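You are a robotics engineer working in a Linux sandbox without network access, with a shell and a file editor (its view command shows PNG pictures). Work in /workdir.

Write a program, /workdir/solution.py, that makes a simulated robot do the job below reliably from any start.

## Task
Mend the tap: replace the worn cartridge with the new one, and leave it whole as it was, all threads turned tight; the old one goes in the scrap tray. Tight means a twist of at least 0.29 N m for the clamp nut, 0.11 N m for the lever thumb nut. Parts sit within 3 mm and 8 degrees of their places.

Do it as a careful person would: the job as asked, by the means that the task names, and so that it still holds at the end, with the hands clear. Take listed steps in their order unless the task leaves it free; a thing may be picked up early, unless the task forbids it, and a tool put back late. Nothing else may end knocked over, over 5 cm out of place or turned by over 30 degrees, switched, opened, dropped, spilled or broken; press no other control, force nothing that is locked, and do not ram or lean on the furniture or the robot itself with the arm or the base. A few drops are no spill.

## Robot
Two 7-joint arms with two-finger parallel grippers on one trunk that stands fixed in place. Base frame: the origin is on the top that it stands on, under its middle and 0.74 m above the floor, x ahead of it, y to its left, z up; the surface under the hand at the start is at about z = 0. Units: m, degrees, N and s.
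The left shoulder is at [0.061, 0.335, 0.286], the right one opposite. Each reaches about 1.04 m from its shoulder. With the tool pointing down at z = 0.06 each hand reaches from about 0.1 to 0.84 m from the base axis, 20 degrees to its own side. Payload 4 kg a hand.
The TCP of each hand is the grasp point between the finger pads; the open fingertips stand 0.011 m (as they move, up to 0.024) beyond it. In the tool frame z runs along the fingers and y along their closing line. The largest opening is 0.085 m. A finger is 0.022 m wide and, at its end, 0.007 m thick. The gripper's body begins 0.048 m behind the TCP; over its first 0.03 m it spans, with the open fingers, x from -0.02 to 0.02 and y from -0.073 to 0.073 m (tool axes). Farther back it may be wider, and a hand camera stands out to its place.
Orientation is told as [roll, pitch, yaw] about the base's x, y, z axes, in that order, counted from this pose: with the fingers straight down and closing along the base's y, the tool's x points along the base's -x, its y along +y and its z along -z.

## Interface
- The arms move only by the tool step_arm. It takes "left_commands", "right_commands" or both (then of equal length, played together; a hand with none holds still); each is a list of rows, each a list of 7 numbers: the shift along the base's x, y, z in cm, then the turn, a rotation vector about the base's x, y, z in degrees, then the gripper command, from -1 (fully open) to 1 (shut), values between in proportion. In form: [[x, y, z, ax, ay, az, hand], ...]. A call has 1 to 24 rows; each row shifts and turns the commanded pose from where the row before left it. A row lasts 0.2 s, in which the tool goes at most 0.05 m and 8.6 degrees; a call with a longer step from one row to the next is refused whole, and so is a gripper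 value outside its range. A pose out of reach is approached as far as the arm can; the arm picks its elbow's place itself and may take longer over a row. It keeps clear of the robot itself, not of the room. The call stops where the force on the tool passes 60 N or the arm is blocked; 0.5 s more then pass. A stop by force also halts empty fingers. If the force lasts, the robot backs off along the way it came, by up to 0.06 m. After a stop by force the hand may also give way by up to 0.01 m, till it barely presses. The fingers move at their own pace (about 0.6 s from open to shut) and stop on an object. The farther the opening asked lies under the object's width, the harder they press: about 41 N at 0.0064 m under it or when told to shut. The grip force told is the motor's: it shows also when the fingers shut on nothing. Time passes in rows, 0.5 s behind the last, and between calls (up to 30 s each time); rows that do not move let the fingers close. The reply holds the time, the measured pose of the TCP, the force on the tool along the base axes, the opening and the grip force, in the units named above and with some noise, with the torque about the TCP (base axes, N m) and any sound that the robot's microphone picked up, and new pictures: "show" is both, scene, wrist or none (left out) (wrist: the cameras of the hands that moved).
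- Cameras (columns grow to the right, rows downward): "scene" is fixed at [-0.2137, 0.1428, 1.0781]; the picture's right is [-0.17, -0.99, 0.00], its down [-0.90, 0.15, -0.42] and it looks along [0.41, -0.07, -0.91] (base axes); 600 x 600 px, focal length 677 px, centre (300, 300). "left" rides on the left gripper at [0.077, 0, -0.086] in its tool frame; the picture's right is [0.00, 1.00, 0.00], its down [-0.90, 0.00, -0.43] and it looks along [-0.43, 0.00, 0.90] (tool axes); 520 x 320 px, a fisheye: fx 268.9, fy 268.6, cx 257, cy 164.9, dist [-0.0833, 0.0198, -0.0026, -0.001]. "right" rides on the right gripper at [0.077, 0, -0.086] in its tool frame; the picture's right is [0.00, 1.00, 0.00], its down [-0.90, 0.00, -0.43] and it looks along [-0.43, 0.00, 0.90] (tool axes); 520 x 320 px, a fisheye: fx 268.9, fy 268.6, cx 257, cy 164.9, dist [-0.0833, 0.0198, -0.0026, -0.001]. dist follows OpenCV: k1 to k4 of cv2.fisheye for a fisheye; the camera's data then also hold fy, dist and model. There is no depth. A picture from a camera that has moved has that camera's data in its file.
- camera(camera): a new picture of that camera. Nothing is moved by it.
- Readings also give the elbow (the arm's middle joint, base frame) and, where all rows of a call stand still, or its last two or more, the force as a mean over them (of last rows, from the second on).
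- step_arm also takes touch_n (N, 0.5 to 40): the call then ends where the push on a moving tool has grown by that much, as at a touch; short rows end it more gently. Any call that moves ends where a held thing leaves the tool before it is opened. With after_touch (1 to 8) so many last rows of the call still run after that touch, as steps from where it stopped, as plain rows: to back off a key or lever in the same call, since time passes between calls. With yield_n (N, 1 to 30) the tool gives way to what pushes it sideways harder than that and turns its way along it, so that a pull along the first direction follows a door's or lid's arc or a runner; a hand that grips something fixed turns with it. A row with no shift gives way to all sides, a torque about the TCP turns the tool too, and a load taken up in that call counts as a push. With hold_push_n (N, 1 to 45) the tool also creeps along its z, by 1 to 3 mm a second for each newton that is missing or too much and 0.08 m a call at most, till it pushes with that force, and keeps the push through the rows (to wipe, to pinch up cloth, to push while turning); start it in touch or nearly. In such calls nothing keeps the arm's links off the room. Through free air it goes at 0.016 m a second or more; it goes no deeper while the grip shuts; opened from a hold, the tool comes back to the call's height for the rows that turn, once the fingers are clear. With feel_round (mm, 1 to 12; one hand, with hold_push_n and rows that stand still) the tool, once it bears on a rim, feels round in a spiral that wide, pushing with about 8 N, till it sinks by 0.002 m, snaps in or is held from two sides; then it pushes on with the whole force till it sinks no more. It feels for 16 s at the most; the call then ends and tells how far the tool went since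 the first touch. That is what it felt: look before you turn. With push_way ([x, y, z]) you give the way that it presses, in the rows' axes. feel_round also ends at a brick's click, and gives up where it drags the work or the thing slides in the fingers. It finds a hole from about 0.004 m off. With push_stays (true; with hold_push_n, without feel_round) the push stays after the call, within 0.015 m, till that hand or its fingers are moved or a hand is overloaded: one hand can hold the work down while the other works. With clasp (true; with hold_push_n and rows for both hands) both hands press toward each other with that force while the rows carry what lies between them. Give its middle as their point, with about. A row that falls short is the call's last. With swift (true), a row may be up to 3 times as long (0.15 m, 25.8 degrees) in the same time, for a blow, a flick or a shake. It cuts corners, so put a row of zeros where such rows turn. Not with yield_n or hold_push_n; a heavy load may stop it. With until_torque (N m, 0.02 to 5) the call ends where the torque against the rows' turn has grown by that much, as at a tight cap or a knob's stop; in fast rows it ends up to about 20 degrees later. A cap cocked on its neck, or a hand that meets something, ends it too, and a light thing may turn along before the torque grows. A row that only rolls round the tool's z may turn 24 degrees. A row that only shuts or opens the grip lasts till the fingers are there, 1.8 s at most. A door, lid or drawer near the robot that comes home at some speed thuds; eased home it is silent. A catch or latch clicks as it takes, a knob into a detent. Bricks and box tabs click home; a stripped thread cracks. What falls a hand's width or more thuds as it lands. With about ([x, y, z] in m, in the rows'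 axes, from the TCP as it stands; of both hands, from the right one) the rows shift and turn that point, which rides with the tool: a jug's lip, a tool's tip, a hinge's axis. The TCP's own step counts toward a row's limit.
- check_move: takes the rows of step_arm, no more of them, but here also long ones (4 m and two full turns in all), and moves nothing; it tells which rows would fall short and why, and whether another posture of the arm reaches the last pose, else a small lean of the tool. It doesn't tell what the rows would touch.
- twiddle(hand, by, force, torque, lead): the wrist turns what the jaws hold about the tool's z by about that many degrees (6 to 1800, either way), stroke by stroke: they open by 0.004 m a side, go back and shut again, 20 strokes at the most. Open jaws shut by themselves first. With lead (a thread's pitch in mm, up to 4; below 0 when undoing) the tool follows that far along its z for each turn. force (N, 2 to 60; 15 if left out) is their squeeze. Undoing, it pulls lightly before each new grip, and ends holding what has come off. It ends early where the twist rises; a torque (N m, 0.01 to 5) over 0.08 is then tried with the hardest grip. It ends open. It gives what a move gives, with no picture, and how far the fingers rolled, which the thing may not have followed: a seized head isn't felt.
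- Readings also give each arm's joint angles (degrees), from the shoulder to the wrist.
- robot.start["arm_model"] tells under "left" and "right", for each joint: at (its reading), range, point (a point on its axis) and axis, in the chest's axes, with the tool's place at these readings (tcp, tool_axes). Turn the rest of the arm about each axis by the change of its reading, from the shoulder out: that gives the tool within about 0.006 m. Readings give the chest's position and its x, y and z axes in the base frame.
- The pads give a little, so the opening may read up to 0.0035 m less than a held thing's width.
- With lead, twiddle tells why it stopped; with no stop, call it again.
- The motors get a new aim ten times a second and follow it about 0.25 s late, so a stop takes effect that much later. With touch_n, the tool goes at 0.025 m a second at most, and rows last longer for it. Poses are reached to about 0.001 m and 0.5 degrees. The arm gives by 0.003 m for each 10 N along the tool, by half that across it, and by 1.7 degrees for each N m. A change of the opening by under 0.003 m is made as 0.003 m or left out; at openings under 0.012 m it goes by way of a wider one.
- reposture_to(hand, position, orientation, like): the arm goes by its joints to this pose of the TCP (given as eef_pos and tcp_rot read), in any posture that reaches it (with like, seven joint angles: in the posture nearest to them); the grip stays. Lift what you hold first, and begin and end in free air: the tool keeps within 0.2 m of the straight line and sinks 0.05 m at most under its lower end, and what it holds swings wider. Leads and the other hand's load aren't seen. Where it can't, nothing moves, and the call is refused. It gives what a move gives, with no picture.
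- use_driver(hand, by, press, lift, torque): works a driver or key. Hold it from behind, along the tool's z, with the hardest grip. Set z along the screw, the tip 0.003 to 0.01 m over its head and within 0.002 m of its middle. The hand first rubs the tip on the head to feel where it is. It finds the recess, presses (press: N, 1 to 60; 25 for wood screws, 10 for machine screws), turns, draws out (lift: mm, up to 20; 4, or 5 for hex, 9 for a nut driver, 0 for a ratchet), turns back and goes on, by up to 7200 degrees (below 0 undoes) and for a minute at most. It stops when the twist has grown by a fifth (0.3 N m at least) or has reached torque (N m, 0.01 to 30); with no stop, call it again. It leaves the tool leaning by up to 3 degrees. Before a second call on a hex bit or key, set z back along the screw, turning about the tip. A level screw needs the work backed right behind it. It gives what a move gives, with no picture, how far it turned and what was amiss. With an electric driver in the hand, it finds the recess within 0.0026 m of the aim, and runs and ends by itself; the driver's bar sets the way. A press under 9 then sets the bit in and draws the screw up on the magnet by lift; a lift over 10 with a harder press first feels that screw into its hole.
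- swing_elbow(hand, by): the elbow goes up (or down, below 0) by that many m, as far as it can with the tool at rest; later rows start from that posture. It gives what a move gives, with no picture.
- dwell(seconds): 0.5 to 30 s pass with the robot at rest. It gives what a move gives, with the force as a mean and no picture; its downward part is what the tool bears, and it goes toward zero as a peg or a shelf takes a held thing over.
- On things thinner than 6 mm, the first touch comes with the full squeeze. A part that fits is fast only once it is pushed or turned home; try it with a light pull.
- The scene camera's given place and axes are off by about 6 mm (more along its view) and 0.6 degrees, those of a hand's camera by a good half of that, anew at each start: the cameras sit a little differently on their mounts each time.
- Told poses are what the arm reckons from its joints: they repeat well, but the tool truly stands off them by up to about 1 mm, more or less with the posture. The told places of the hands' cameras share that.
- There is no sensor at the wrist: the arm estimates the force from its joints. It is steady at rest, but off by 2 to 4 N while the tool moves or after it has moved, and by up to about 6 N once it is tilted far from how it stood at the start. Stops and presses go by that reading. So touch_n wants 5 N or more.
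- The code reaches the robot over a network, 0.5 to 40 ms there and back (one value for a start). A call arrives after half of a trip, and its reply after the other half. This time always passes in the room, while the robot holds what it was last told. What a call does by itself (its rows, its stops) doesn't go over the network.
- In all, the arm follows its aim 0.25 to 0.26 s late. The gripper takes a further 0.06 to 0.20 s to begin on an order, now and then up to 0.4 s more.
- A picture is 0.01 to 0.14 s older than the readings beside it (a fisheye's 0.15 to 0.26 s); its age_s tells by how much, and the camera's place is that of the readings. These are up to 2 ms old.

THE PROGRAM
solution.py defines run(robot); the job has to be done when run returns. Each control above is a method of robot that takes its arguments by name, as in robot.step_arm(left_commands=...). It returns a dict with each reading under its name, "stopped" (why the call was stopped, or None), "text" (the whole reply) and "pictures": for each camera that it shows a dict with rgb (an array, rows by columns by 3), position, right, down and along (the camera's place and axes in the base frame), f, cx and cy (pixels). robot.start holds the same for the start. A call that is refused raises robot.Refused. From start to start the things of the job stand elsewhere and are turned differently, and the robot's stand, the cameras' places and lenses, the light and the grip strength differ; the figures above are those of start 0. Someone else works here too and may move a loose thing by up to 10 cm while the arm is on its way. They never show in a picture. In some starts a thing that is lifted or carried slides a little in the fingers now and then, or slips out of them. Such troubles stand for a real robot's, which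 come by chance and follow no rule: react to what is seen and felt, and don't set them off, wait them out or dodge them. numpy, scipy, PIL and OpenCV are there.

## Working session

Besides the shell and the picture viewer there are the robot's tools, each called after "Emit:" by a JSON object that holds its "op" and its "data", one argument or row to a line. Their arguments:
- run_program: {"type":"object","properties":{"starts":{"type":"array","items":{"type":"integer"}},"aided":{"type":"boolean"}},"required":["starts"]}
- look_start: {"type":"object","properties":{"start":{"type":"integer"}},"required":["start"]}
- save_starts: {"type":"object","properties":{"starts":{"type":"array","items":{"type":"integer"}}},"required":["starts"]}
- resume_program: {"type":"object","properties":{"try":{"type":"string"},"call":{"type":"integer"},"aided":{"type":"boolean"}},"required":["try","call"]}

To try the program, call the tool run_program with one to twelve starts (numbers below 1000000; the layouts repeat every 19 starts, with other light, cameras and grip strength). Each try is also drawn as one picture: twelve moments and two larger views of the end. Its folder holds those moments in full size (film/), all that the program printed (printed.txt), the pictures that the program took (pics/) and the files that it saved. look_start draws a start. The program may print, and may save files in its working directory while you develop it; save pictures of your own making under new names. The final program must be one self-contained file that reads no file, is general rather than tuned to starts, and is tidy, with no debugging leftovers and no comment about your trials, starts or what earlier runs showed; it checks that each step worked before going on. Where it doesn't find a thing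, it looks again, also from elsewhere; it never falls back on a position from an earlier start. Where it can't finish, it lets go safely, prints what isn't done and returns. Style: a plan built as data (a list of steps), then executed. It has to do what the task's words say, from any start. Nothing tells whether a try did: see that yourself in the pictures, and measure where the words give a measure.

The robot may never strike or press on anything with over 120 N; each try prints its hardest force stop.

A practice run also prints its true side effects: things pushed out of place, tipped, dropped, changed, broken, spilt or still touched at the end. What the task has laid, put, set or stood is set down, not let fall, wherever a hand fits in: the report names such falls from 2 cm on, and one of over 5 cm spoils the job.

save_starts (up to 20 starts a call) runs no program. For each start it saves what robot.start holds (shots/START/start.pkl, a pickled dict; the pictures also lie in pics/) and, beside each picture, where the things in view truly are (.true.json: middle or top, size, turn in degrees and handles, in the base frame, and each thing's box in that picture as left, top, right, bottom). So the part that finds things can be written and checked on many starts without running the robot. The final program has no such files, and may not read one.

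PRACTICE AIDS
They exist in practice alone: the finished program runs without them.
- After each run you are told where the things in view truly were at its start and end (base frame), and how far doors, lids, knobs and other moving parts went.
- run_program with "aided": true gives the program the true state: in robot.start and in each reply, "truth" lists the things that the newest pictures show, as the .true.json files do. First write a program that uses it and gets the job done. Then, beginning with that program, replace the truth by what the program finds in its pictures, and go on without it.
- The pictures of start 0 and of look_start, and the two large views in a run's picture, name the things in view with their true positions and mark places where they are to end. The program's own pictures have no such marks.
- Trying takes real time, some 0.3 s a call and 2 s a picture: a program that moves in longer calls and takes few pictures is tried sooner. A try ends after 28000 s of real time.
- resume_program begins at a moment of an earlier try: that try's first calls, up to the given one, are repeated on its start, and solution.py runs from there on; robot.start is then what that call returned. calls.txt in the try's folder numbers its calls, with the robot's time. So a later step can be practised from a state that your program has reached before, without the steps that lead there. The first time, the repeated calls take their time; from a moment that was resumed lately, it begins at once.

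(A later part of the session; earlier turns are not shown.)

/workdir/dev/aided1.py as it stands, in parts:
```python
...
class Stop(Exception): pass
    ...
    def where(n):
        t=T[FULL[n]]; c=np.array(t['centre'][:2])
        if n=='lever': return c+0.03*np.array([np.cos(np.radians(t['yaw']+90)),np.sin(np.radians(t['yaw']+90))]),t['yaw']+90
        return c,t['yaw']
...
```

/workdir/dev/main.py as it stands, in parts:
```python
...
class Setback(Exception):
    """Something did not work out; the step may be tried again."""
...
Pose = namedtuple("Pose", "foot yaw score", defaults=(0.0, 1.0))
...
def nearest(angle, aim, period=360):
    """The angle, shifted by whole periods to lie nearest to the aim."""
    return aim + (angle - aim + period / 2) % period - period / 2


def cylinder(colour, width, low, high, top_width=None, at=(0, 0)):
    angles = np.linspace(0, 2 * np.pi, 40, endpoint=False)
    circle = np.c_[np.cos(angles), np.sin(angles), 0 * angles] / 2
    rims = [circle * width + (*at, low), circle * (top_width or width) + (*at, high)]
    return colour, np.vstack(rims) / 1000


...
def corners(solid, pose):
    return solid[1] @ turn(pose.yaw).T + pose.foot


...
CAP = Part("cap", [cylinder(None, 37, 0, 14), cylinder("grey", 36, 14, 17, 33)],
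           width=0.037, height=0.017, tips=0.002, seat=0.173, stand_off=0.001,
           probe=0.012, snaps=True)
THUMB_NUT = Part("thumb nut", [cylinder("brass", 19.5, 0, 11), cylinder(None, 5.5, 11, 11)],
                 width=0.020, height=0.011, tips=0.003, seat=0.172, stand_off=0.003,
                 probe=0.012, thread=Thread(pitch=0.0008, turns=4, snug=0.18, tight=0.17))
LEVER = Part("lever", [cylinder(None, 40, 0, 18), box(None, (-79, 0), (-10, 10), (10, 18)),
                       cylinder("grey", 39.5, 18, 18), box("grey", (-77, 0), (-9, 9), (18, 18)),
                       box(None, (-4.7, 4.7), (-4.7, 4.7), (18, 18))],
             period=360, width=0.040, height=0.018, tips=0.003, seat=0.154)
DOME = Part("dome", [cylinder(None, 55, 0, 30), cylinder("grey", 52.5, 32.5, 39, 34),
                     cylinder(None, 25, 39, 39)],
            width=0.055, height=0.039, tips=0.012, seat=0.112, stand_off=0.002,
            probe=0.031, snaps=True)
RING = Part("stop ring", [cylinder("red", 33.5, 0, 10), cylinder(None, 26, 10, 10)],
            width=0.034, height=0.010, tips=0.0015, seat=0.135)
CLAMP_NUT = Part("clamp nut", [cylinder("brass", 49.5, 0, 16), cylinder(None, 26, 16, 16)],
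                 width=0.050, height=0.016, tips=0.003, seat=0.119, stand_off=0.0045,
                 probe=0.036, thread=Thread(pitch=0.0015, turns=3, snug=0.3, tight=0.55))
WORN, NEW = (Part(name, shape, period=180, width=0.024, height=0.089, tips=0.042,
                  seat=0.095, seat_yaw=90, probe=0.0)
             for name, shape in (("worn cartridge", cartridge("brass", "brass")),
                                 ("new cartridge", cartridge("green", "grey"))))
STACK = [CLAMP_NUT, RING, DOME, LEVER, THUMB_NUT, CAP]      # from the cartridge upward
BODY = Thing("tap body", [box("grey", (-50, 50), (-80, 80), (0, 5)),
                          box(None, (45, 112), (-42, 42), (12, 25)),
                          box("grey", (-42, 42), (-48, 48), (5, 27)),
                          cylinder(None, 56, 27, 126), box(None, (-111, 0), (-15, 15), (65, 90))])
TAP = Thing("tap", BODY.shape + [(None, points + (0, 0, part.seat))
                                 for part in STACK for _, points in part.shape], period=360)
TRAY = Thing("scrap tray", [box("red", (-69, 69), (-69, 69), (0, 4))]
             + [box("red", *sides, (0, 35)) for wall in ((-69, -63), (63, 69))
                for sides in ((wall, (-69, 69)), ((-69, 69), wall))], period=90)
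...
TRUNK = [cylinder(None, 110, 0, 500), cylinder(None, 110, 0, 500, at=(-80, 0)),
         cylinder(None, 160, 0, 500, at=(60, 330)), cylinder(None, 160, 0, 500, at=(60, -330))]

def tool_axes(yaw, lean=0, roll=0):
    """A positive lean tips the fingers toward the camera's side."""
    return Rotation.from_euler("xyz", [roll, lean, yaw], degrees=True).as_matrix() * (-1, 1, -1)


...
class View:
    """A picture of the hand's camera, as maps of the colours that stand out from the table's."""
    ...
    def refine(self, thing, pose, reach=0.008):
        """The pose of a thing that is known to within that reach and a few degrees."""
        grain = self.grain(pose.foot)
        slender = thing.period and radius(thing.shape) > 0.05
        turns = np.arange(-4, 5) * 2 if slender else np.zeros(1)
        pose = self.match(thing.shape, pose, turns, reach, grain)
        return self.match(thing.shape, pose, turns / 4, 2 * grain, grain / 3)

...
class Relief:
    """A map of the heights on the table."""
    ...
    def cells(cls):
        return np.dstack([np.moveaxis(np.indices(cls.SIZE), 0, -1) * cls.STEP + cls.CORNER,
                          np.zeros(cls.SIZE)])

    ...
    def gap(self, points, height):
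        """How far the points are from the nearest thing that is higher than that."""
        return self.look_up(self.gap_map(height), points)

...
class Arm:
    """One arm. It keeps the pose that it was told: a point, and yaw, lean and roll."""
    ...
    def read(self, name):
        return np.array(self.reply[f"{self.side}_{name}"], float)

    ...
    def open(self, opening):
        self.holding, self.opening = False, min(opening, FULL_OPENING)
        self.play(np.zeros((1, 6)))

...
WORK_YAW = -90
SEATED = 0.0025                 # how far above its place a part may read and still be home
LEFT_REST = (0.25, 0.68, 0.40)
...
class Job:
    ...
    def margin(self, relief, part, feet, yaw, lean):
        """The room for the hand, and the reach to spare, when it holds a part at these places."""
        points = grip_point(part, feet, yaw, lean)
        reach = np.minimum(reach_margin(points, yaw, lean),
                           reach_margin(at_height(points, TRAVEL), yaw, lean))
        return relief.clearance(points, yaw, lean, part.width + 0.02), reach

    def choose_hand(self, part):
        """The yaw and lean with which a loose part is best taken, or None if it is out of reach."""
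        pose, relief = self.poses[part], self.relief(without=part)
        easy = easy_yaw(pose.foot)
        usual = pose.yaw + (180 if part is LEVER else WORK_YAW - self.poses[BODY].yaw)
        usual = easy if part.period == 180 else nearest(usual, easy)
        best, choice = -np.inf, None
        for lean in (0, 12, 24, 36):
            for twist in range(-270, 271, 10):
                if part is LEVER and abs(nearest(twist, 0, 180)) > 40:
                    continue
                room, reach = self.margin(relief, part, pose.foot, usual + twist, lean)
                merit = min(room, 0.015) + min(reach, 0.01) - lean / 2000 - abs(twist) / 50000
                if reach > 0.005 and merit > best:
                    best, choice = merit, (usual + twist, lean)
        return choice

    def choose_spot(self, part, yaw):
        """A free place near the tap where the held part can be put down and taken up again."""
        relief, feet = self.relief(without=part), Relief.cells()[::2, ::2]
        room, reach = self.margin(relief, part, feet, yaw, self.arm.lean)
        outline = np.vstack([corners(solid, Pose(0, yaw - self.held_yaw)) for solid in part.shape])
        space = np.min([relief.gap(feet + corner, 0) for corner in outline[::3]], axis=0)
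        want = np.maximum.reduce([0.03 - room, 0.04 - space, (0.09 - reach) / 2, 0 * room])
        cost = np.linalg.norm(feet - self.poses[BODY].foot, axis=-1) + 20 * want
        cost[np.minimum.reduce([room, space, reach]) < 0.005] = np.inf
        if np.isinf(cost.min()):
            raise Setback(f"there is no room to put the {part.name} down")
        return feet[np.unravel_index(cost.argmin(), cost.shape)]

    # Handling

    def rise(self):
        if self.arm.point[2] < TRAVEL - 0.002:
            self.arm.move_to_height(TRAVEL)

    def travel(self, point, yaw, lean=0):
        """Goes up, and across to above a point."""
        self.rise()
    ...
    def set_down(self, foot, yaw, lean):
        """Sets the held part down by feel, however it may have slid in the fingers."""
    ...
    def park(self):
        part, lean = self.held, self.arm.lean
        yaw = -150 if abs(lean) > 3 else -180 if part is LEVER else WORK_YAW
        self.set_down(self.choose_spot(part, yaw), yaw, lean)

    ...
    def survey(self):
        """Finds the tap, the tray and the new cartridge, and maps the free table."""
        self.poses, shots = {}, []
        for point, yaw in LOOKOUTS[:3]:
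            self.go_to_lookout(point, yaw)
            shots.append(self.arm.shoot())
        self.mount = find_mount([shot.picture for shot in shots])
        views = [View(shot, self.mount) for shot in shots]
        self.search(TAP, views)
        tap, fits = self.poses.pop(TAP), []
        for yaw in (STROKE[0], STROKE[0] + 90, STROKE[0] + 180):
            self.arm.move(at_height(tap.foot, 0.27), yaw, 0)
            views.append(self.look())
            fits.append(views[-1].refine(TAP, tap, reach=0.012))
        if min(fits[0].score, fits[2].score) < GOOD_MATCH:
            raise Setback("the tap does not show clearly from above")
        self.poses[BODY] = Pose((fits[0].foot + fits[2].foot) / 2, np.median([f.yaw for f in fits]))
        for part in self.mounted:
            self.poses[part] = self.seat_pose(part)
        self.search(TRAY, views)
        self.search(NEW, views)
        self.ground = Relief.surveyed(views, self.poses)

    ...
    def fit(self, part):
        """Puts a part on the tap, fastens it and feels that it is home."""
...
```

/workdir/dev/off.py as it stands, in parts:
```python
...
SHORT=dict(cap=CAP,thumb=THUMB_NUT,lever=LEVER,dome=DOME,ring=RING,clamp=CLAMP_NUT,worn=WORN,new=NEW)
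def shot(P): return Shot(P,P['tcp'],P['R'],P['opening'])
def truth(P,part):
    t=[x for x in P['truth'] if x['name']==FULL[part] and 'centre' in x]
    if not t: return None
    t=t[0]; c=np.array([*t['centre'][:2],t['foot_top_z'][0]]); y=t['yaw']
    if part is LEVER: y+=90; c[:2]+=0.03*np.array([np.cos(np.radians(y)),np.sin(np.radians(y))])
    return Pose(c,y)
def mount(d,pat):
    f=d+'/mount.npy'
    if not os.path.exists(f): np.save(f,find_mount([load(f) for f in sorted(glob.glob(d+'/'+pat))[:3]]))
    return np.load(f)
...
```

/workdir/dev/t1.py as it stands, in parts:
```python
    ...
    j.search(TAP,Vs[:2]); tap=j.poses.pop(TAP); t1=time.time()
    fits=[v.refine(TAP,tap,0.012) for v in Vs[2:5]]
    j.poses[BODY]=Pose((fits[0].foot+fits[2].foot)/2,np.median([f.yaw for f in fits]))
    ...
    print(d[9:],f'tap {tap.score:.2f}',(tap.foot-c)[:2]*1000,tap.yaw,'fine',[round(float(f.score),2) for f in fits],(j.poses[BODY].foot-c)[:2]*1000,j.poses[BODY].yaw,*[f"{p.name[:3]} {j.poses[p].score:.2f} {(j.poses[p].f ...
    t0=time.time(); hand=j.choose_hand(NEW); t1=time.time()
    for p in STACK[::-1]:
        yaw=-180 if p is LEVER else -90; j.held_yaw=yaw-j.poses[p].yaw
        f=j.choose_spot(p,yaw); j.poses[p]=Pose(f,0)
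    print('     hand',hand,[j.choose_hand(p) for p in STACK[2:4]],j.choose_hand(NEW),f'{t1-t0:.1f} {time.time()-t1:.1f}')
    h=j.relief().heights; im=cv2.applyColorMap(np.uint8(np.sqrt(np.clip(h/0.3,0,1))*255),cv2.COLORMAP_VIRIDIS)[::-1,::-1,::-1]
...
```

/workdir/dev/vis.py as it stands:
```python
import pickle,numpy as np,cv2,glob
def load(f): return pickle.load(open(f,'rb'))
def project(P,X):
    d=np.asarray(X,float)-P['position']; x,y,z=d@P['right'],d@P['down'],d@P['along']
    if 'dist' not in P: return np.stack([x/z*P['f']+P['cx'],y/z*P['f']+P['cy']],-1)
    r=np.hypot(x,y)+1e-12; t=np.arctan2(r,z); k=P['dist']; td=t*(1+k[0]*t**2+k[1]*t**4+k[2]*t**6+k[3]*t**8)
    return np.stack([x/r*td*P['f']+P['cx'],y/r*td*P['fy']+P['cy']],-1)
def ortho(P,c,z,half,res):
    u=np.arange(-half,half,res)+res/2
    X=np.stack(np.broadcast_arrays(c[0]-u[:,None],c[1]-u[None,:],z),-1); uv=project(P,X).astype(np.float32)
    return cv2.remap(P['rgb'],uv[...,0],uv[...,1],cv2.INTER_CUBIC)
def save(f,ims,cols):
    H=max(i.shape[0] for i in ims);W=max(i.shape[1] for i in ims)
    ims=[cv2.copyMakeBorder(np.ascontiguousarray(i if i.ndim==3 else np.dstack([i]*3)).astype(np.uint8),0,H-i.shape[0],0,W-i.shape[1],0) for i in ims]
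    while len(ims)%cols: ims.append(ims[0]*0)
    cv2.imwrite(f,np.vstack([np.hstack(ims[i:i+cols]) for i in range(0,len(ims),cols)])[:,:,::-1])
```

View /workdir/dev/a.png

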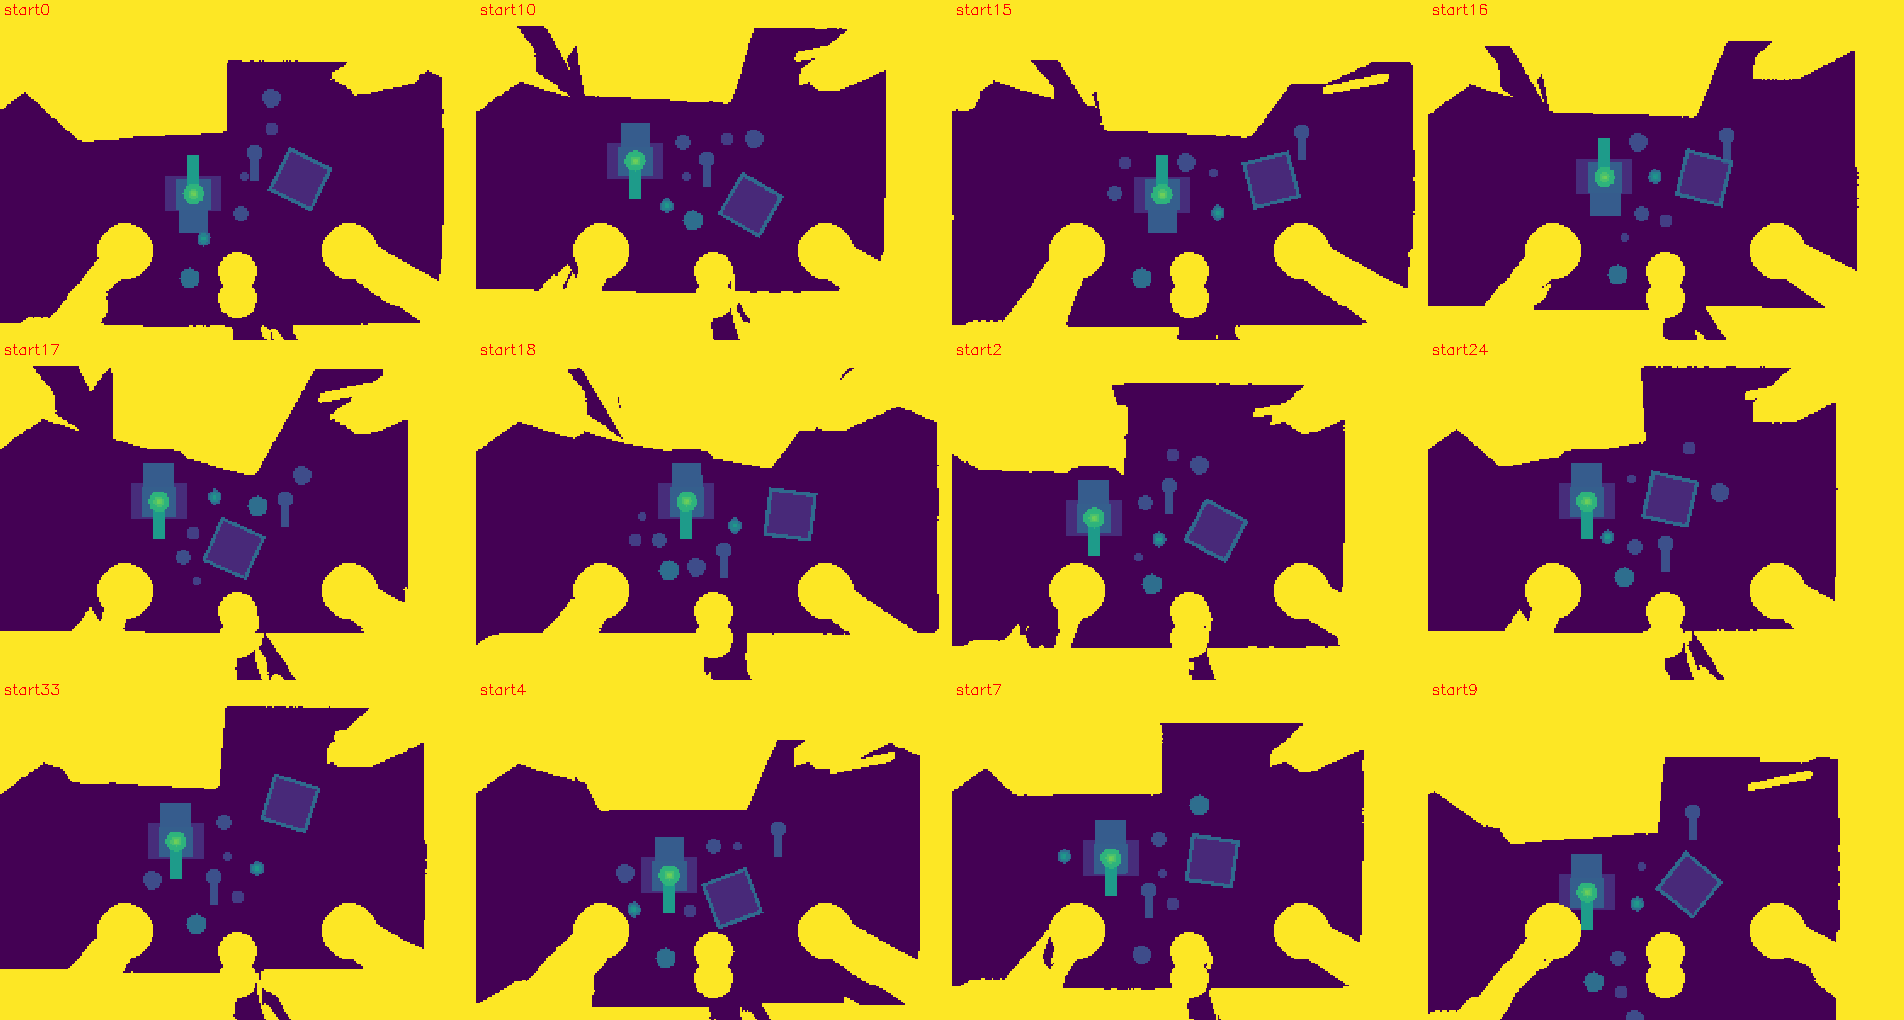

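```bash
cd /workdir && python - <<'E'
s=open('dev/main.py').read()
def rep(a,b):
    global s
    assert s.count(a)==1,(s.count(a),a); s=s.replace(a,b)
rep('''cylinder(None, 160, 0, 500, at=(60, 330)), cylinder(None, 160, 0, 500, at=(60, -330))]''','''cylinder(None, 120, 0, 500, at=(60, 330)), cylinder(None, 120, 0, 500, at=(60, -330))]''')
a=s.index('    def choose_spot'); b=s.index('    # Handling')
s=s[:a]+'''    def choose_spot(self, part, yaws):
        """A roomy place near the tap to put the held part down, and the hand's yaw for it."""
        relief, feet = self.relief(without=part), Relief.cells()[::2, ::2]
        feet = feet[feet[..., 0] > IN_FRONT]
        costs = []
        for rank, yaw in enumerate(yaws):
            room, reach = self.margin(relief, part, feet, yaw, self.arm.lean)
            outline = [corner for solid in part.shape if solid[0]
                       for corner in corners(solid, Pose(0, yaw - self.held_yaw))]
            space = np.min([relief.gap(feet + corner, 0) for corner in outline], axis=0)
            spare = np.min([room + 0.02, space, reach / 2], axis=0)
            cost = (np.linalg.norm(feet - self.poses[BODY].foot, axis=1) + 0.03 * rank
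                    + 20 * np.maximum(0.04 - spare, 0) + 4 * np.maximum(0.07 - spare, 0))
            costs.append(np.where(np.min([room, space, reach], axis=0) > 0.005, cost, np.inf))
        if np.isinf(np.min(costs)):
            raise Setback(f"there is no room to put the {part.name} down")
        rank, index = np.unravel_index(np.argmin(costs), np.shape(costs))
        return feet[index], yaws[rank]

'''+s[b:]
rep('''        part, lean = self.held, self.arm.lean
        yaw = -150 if abs(lean) > 3 else -180 if part is LEVER else WORK_YAW
        self.set_down(self.choose_spot(part, yaw), yaw, lean)''','''        self.set_down(*self.choose_spot(self.held, PARKING_YAWS), self.arm.lean)''')
rep('''SEATED = ''','''PARKING_YAWS = (-90, -135, -180, -225)
IN_FRONT = 0.14                 # parts are put down ahead of this line, clear of the trunk
SEATED = ''')
rep('''        tap, fits = self.poses.pop(TAP), []
''','''        tap = self.poses.pop(TAP)
''')
rep('''            fits.append(views[-1].refine(TAP, tap, reach=0.012))
''','''        ways = [[view.refine(TAP, Pose(tap.foot, nearest(tap.yaw + half_turn, 0)), reach=0.012)
                 for view in views[-3:]] for half_turn in (0, 180)]
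        fits = max(ways, key=lambda way: sum(fit.score for fit in way))
''')
open('dev/main.py','w').write(s)
s=open('dev/t1.py').read()
rep("fits=[v.refine(TAP,tap,0.012) for v in Vs[2:5]]","ways=[[v.refine(TAP,Pose(tap.foot,nearest(tap.yaw+h,0)),0.012) for v in Vs[2:5]] for h in(0,180)]; print([round(float(sum(f.score for f in w)),2) for w in ways]); fits=max(ways,key=lambda w:sum(f.score for f in w))")
rep("f=j.choose_spot(p,yaw); j.poses[p]=Pose(f,0)","f,y=j.choose_spot(p,PARKING_YAWS); j.poses[p]=Pose(f,y-j.held_yaw); ys.append(y)")
rep("hand=j.choose_hand(NEW); t1","ys=[]; t1")
rep("print('     hand',hand,[j.choose_hand(p) for p in STACK[2:4]],j.choose_hand(NEW)","j.poses.pop(WORN); print('     hand',ys,[np.round(j.choose_hand(p)) for p in STACK[::-1]+[NEW]]")
open('dev/t1.py','w').write(s)
E
cat > dev/t2.py <<'E'
from off import *
E={}; rng=np.random.default_rng(0)
for d in sorted(glob.glob('runs/025_*')):
    m=mount(d,'00[13456]*.pkl')
    for n,part in SHORT.items():
        for tag in('pick','near','at','parked'):
            for f in sorted(glob.glob(f'{d}/*_{tag}_{n}.pkl'))[-1:]:
                P=load(f); t=truth(P,part); v=View(shot(P),m)
                o=v.refine(part,Pose(t.foot+np.r_[rng.uniform(-0.003,0.003,2),0],t.yaw+(rng.uniform(-3,3) if part is LEVER else 0)))
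                e=v.refine(part,Pose(t.foot+P['R']@[0.03,0,0],t.yaw)); e2=v.refine(part,Pose(t.foot+P['R']@[0,0.025,0],t.yaw))
                E.setdefault((n,tag),[]).append(np.r_[(P['R'].T@(o.foot-t.foot))[:2]*1000,o.yaw-t.yaw,o.score,max(e.score,e2.score)])
for k,e in E.items(): e=np.array(e); print(k,e.mean(0)[:4],e.std(0)[:3],'min',e[:,3].min().round(2),'false',e[:,4].max().round(2))
E
python dev/t2.py > dev/t2.out & python dev/t1.py; wait; cat dev/t2.out
```

```text
[1.73, 2.29]
start0 tap 0.63 [-1.74  1.39] 180.5 fine [0.75, 0.76, 0.78] [-0.82 -0.21] 0.0 scr 0.84 [-1.39  0.41] new 0.58 [ 0.62 -0.26] 9.5 12.3
     hand [-90, -90, -90, -90, -90, -135] [array([-90.,   0.]), array([-90.,   0.]), array([-130.,    0.]), array([-90.,   0.]), array([-90.,   0.]), array([-135.,    0.]), array([-125.,    0.])] 0.0 1.4
[2.36, 1.86]
start10 tap 0.76 [0.2 0.7] 0.0 fine [0.79, 0.79, 0.78] [0.2  0.25] 0.0 scr 0.82 [-0.1   0.13] new 0.67 [0.35 0.65] 9.0 11.6
     hand [-135, -90, -90, -90, -90, -90] [array([-135.,    0.]), array([-120.,    0.]), array([-90.,   0.]), array([-90.,   0.]), array([-90.,   0.]), array([-90.,   0.]), array([-106.,    0.])] 0.0 1.4
[1.92, 2.38]
start15 tap 0.78 [-1.71 -0.81] 179.5 fine [0.79, 0.79, 0.8] [-0.82  0.31] 0.0 scr 0.84 [-1.76 -1.24] new 0.69 [-1.55 -2.21] 9.7 13.2
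     hand [-90, -90, -135, -90, -90, -180] [array([-90.,   0.]), array([-130.,    0.]), array([-135.,    0.]), array([-90.,   0.]), array([-90.,   0.]), array([-180.,    0.]), array([-115.,    0.])] 0.0 1.4
[1.96, 2.39]
start16 tap 0.73 [ 0.45 -2.72] 180.0 fine [0.8, 0.78, 0.8] [-0.66 -0.51] 0.5 scr 0.85 [ 3.25 -0.24] new 0.70 [ 0.98 -2.66] 9.2 12.0
     hand [-90, -90, -90, -90, -90, -90] [array([-90.,   0.]), array([-90.,   0.]), array([-90.,   0.]), array([-80.,   0.]), array([-90.,   0.]), array([-80.,   0.]), array([-121.,    0.])] 0.0 1.4
[2.25, 1.72]
start17 tap 0.73 [-1.08  1.99] -0.5 fine [0.73, 0.76, 0.75] [-1.3   0.62] 0.0 scr 0.81 [-0.1   3.97] new 0.68 [-1.5   1.93] 9.6 11.7
     hand [-90, -90, -90, -180, -90, -180] [array([-90.,   0.]), array([-90.,   0.]), array([-90.,   0.]), array([-180.,    0.]), array([-100.,    0.]), array([-180.,    0.]), array([-125.,    0.])] 0.0 1.5
[2.15, 1.63]
start18 tap 0.74 [-1.29 -0.62] 0.5 fine [0.68, 0.7, 0.77] [-1.06 -1.07] 0.5 scr 0.83 [ 1.21 -0.45] new 0.68 [-0.92 -1.24] 9.8 12.7
     hand [-90, -90, -135, -90, -90, -180] [array([-100.,    0.]), array([-130.,    0.]), array([-134.,    0.]), array([-90.,   0.]), array([-90.,   0.]), array([-180.,    0.]), array([-126.,    0.])] 0.0 1.5
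[2.25, 1.87]
start2 tap 0.76 [-1.58  1.23] 1.0 fine [0.77, 0.74, 0.74] [0.   0.78] 0.0 scr 0.83 [0.61 0.82] new 0.74 [-0.76  0.54] 9.1 11.4
     hand [-90, -90, -90, -90, -90, -135] [array([-90.,   0.]), array([-90.,   0.]), array([-70.,   0.]), array([-90.,   0.]), array([-90.,   0.]), array([-135.,    0.]), array([-110.,    0.])] 0.0 1.5
[2.35, 1.94]
start24 tap 0.76 [-1.71  0.7 ] 0.0 fine [0.8, 0.78, 0.77] [-1.04  0.93] 0.0 scr 0.82 [-0.84  1.66] new 0.62 [-0.4  0.2] 9.3 12.9
     hand [-90, -90, -90, -135, -135, -180] [array([-90.,   0.]), array([-90.,   0.]), array([-90.,   0.]), array([-135.,    0.]), array([-135.,    0.]), array([-180.,    0.]), array([-108.,    0.])] 0.0 1.5
[2.27, 1.84]
start33 tap 0.78 [1.44 0.64] 0.0 fine [0.79, 0.75, 0.73] [-0.8   0.64] 0.0 scr 0.82 [0.78 4.35] new 0.74 [ 0.7  -1.05] 10.7 13.9
     hand [-90, -135, -135, -90, -90, -135] [array([-90.,   0.]), array([-145.,    0.]), array([-135.,    0.]), array([-90.,   0.]), array([-90.,   0.]), array([-145.,    0.]), array([-124.,    0.])] 0.0 1.6
[2.32, 1.95]
start4 tap 0.71 [-1.73 -1.24] 0.0 fine [0.79, 0.75, 0.79] [-1.05 -0.12] 0.0 scr 0.83 [-1.74 -1.05] new 0.72 [-1.78  1.19] 10.3 13.3
     hand [-90, -90, -90, -90, -90, -135] [array([-90.,   0.]), array([-90.,   0.]), array([-90.,   0.]), array([-100.,    0.]), array([-90.,   0.]), array([-135.,    0.]), array([-106.,   24.])] 0.0 1.5
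[2.4, 1.97]
start7 tap 0.78 [-2.26  0.06] 0.0 fine [0.81, 0.77, 0.81] [-0.9   0.74] 0.5 scr 0.82 [-0.22 -0.9 ] new 0.66 [-0.71  1.71] 9.5 12.2
     hand [-90, -90, -90, -90, -90, -90] [array([-90.,   0.]), array([-140.,    0.]), array([-90.,   0.]), array([-90.,   0.]), array([-90.,   0.]), array([-90.,   0.]), array([-107.,   12.])] 0.0 1.5
[2.03, 1.57]
start9 tap 0.57 [-2.91  0.74] -0.5 fine [0.7, 0.66, 0.67] [-0.71  0.52] 0.0 scr 0.81 [ 0.39 -0.52] new 0.67 [-0.58 -1.49] 9.8 13.1
     hand [-90, -135, -135, -135, -90, -180] [array([-90.,   0.]), array([-135.,    0.]), array([-145.,    0.]), array([-135.,    0.]), array([-90.,   0.]), array([-230.,    0.]), array([-101.,    0.])] 0.0 1.7
('cap', 'pick') [0.17 0.4  0.   0.8 ] [0.48 0.75 0.  ] min 0.72 false 0.16
('cap', 'near') [0.57 0.25 0.   0.76] [0.87 0.66 0.  ] min 0.68 false 0.15
('cap', 'at') [-0.21  0.02  0.    0.75] [0.35 0.48 0.  ] min 0.72 false 0.11
('cap', 'parked') [-0.35 -0.51  0.    0.8 ] [1.72 0.94 0.  ] min 0.71 false 0.16
('thumb', 'pick') [-0.18  0.03  0.    0.85] [0.78 0.97 0.  ] min 0.83 false 0.07
('thumb', 'near') [-0.38  0.14  0.    0.85] [0.71 0.7  0.  ] min 0.81 false 0.06
('thumb', 'at') [-0.52 -0.02  0.    0.86] [0.39 0.49 0.  ] min 0.83 false 0.1
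('thumb', 'parked') [-0.79 -0.35  0.    0.84] [1.42 0.67 0.  ] min 0.83 false 0.08
('lever', 'pick') [ 0.63 -0.65 -0.03  0.79] [0.86 0.91 0.5 ] min 0.57 false 0.32
('lever', 'near') [ 0.93 -0.5   0.17  0.79] [0.99 0.59 0.61] min 0.68 false 0.31
('lever', 'at') [ 0.66 -0.14  0.1   0.77] [0.59 0.58 0.31] min 0.67 false 0.3
('lever', 'parked') [-0.21  0.28 -0.41  0.77] [0.99 1.15 0.61] min 0.54 false 0.3
('dome', 'pick') [0.63 0.28 0.   0.76] [1.22 0.64 0.  ] min 0.7 false 0.14
('dome', 'near') [ 0.79 -0.07  0.    0.74] [1.08 0.68 0.  ] min 0.7 false 0.13
('dome', 'at') [ 0.05 -0.06  0.    0.73] [0.7  0.48 0.  ] min 0.7 false 0.13
('dome', 'parked') [-0.18 -0.66  0.    0.76] [1.12 0.72 0.  ] min 0.72 false 0.12
('ring', 'pick') [-0.23  0.34  0.    0.84] [0.86 1.01 0.  ] min 0.82 false 0.05
('ring', 'near') [ 0.39 -0.14  0.    0.81] [0.71 1.02 0.  ] min 0.75 false 0.06
('ring', 'at') [-0.26 -0.44  0.    0.81] [0.48 0.71 0.  ] min 0.8 false 0.1
('ring', 'parked') [-0.98 -0.46  0.    0.84] [1.43 0.81 0.  ] min 0.8 false 0.05
('clamp', 'pick') [-0.32  0.06  0.    0.86] [0.76 0.57 0.  ] min 0.83 false 0.09
('clamp', 'near') [ 0.44 -0.21  0.    0.85] [1.37 0.39 0.  ] min 0.74 false 0.07
('clamp', 'at') [-0.16 -0.3   0.    0.86] [0.63 0.45 0.  ] min 0.8 false 0.06
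('clamp', 'parked') [-0.21 -0.4   0.    0.85] [0.53 0.63 0.  ] min 0.84 false 0.09
('worn', 'parked') [-0.07 -0.02  0.    0.65] [0.69 0.51 0.  ] min 0.61 false 0.17
('new', 'pick') [-0.13 -0.36  0.    0.74] [1.16 1.04 0.  ] min 0.68 false 0.08
('new', 'near') [-0.15 -0.31  0.    0.73] [1.18 0.62 0.  ] min 0.67 false 0.09
('new', 'at') [-0.76  0.01  0.    0.7 ] [0.54 0.48 0.  ] min 0.59 false 0.12
```

View /workdir/dev/a.png

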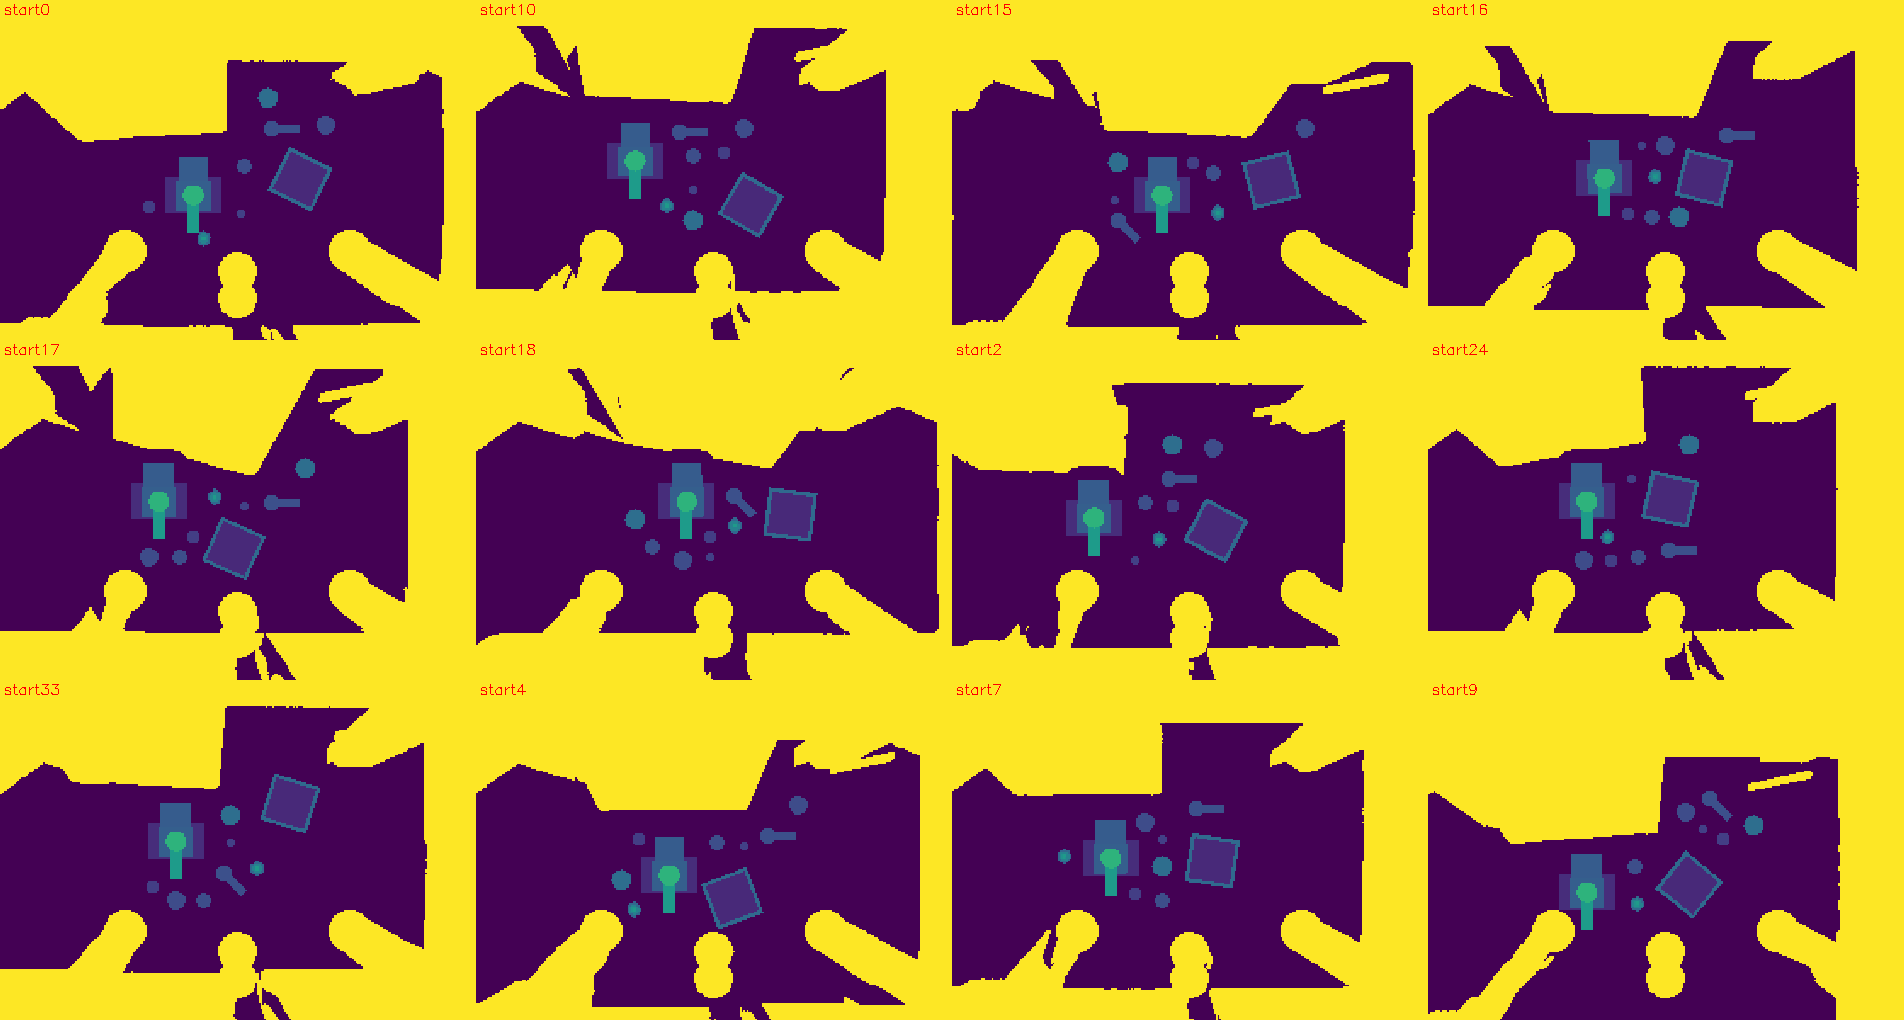

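```bash
cd /workdir && python - <<'E'
s=open('dev/main.py').read()
a='''                merit = min(room, 0.015) + min(reach, 0.01) - lean / 2000 - abs(twist) / 50000'''
assert a in s
s=s.replace(a,'''                merit = min(room, 0.015) + min(reach, 0.01) - lean / 1000 - abs(twist) / 50000''')
open('dev/main.py','w').write(s)
E
cat > dev/tail.py <<'E'


# ======== dev tail
import pickle, sys, traceback
_LOG=open('log.txt','w'); _T={}; _S=dict(n=0,miny=0,setbacks=[],t=0)
_FULL={CAP:'lever cap',THUMB_NUT:'lever thumb nut',LEVER:'tap lever',DOME:'tap dome',RING:'heat stop ring',CLAMP_NUT:'clamp nut',WORN:'worn cartridge',NEW:'new cartridge',TRAY:'scrap tray'}
def _L(*a): print(*a,file=_LOG,flush=True)
def _who():
    f=sys._getframe(2); out=[]
    while f:
        n=f.f_code.co_name
        if n in ('carry_out','run'): break
        if n not in('play','call','move','move_to_height','<lambda>') and not n.startswith('_'): out.append(n)
        f=f.f_back
    return '<'.join(out[:3])
_call=Arm.call
def _c(s,control,**k):
    stop=_call(s,control,**k); r=s.reply; h=s.side; _S['n']+=1; _S['t']=r['t']
    f=lambda k,m=1,d=1:' '.join(f'{v*m:.{d}f}' for v in np.atleast_1d(r[h+'_'+k]))
    extra=[l[:150] for l in r['text'].split('\n') if not l.startswith(("left_","right_","t:","chest","left joints","right joints","stops so far","hardest"))]
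    _L(f"{_S['n']} {_who()} t{r['t']:.0f} p {f('eef_pos',1000)} r {f('tcp_rot')} F {f('contact_force',1,0)} T {r[h+'_ft_torque'][2]:.2f} o {f('opening',1000)} g{f('grasp_force',1,0)} q7 {r[h+'_joint angles'][6]:.0f} ey {r[h+'_elbow'][1]:.2f}",extra or '')
    if h=='right': _S['miny']=min(_S['miny'],r['right_elbow'][1])
    if r.get('pictures'):
        for t in r.get('truth') or []:
            if 'centre' in t: _T[t['name']]=t
        for cam,P in r['pictures'].items():
            P=dict(P); P.update(tcp=np.array(r[h+'_eef_pos']),R=tool_axes(*r[h+'_tcp_rot'][::-1]),truth=r.get('truth'),opening=r[h+'_opening'])
            pickle.dump(P,open(f"{_S['n']:03d}_{_who().split('<')[-1]}.pkl",'wb'))
    return stop
Arm.call=_c
def _true(thing):
    t=_T.get(_FULL.get(thing))
    if not t: return None
    c=np.array([*t['centre'][:2],t['foot_top_z'][0]]); y=t['yaw']
    if thing is LEVER: y+=90; c[:2]+=0.03*np.array([np.cos(np.radians(y)),np.sin(np.radians(y))])
    return c,y,t['tilt']
_note=Job.note
def _n(s,thing,pose):
    t=_true(thing); old=s.poses.get(thing)
    _L('   NOTE',thing.name,f'{pose.score:.2f}',np.round(pose.foot*1000,1),round(float(pose.yaw),1),*(['err',np.round((pose.foot-t[0])*1000,1),round(float(nearest(pose.yaw-t[1],0,thing.period or 1e-9)),1),'tilt',t[2]] if t else []),'MOVED' if old and np.linalg.norm(old.foot-pose.foot)>0.012 else '')
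    _note(s,thing,pose)
Job.note=_n
_init=Setback.__init__
def _i(s,*a): _L('   SETBACK',*a); _S['setbacks'].append(f"{_S['n']}:{a[0][:60]}"); _init(s,*a)
Setback.__init__=_i
_co=Job.carry_out
def _o(s,step):
    _L('##',step.title); _co(s,step)
    if step.action in(Job.survey,Job.centre_on_stem):
        t=_T.get('tap dome'); _L('   AXIS',np.round(s.poses[BODY].foot*1000,1),s.poses[BODY].yaw,t and t['centre'],'mount',np.round(s.mount*[1000,1000,1000,1],1))
Job.carry_out=_o
_run=run
def run(robot):
    try: _run(robot)
    except Exception: print(traceback.format_exc()[-900:])
    print('t',round(_S['t']),'calls',_S['n'],'elbow',round(_S['miny'],2),_S['setbacks'][:8])
E
cat > dev/build.sh <<'E'
cd /workdir; cat dev/main.py dev/tail.py $1 > solution.py; python -c "import ast;ast.parse(open('solution.py').read())"
E
bash dev/build.sh
```

```text
(no output)
```

Emit:
{"op": "run_program", "data": {
  "starts": [41,45],
  "aided": true
}}

```text
start 41: the program ran to its end; ended at 905 s after 532 calls; force stops 0; side effects: none; picture: runs/028_start41/film.png
truly, at the start (base frame, m): new cartridge middle [0.33, -0.011, 0.044], turned 83.0 degrees; tap lever middle [0.295, 0.13, 0.163], turned -90.0 degrees; tap dome middle [0.325, 0.13, 0.131], turned -90.0 degrees; lever cap middle [0.325, 0.13, 0.181], turned -90.0 degrees; scrap tray top [0.173, -0.03, 0.004], turned -143.0 degrees; leaflet middle [0.57, 0.172, 0.133], turned -77.0 degrees
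truly, at the end (base frame, m): new cartridge middle [0.325, 0.13, 0.139], turned 88.0 degrees; tap lever middle [0.295, 0.131, 0.163], turned -91.0 degrees; tap dome middle [0.325, 0.13, 0.131], turned -92.0 degrees; lever cap middle [0.325, 0.13, 0.181], turned -90.0 degrees; worn cartridge middle [0.173, -0.029, 0.048], turned -80.0 degrees; scrap tray top [0.173, -0.03, 0.004], turned -143.0 degrees; scrap tray middle [0.173, -0.03, 0.018], turned -143.0 degrees; leaflet middle [0.57, 0.172, 0.133], turned -77.0 degrees
The tap is mended and the worn cartridge is in the scrap tray.
t 906 calls 532 elbow -0.33 []

start 45: the program ran to its end; ended at 850 s after 521 calls; force stops 0; side effects: none; picture: runs/028_start45/film.png
truly, at the start (base frame, m): new cartridge middle [0.281, 0.367, 0.044], turned -147.0 degrees; tap lever middle [0.245, 0.23, 0.163], turned -90.0 degrees; tap dome middle [0.275, 0.23, 0.131], turned -90.0 degrees; lever cap middle [0.275, 0.23, 0.181], turned -90.0 degrees; scrap tray top [0.267, -0.066, 0.004], turned -9.0 degrees; leaflet middle [0.56, 0.298, 0.133], turned -90.0 degrees; scrap tray middle [0.267, -0.066, 0.018], turned -9.0 degrees
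truly, at the end (base frame, m): new cartridge middle [0.275, 0.23, 0.139], turned 91.0 degrees; heat stop ring middle [0.17, 0.161, 0.005], turned -90.0 degrees; tap lever middle [0.448, -0.071, 0.009], turned -45.0 degrees; clamp nut middle [0.275, 0.23, 0.127], turned -22.0 degrees; tap dome middle [0.25, 0.081, 0.019], turned -90.0 degrees; lever thumb nut middle [0.33, 0.08, 0.006], turned -32.0 degrees; lever cap middle [0.15, 0.08, 0.009], turned -90.0 degrees; worn cartridge middle [0.268, -0.066, 0.048], turned -99.0 degrees; scrap tray top [0.267, -0.066, 0.004], turned -9.0 degrees; scrap tray middle [0.267, -0.066, 0.018], turned -9.0 degrees; leaflet middle [0.56, 0.298, 0.133], turned -90.0 degrees
Stopped: the stop ring could not be picked up.
Not done: fit the stop ring; fit the dome; fit the lever; fit the thumb nut; fit the cap; take the hand away.
t 850 calls 521 elbow -0.33 ['377:the stop ring could not be picked up', '412:the stop ring could not be picked up', '450:the stop ring could not be picked up', '485:the stop ring could not be picked up', '520:the stop ring could not be picked up']
```

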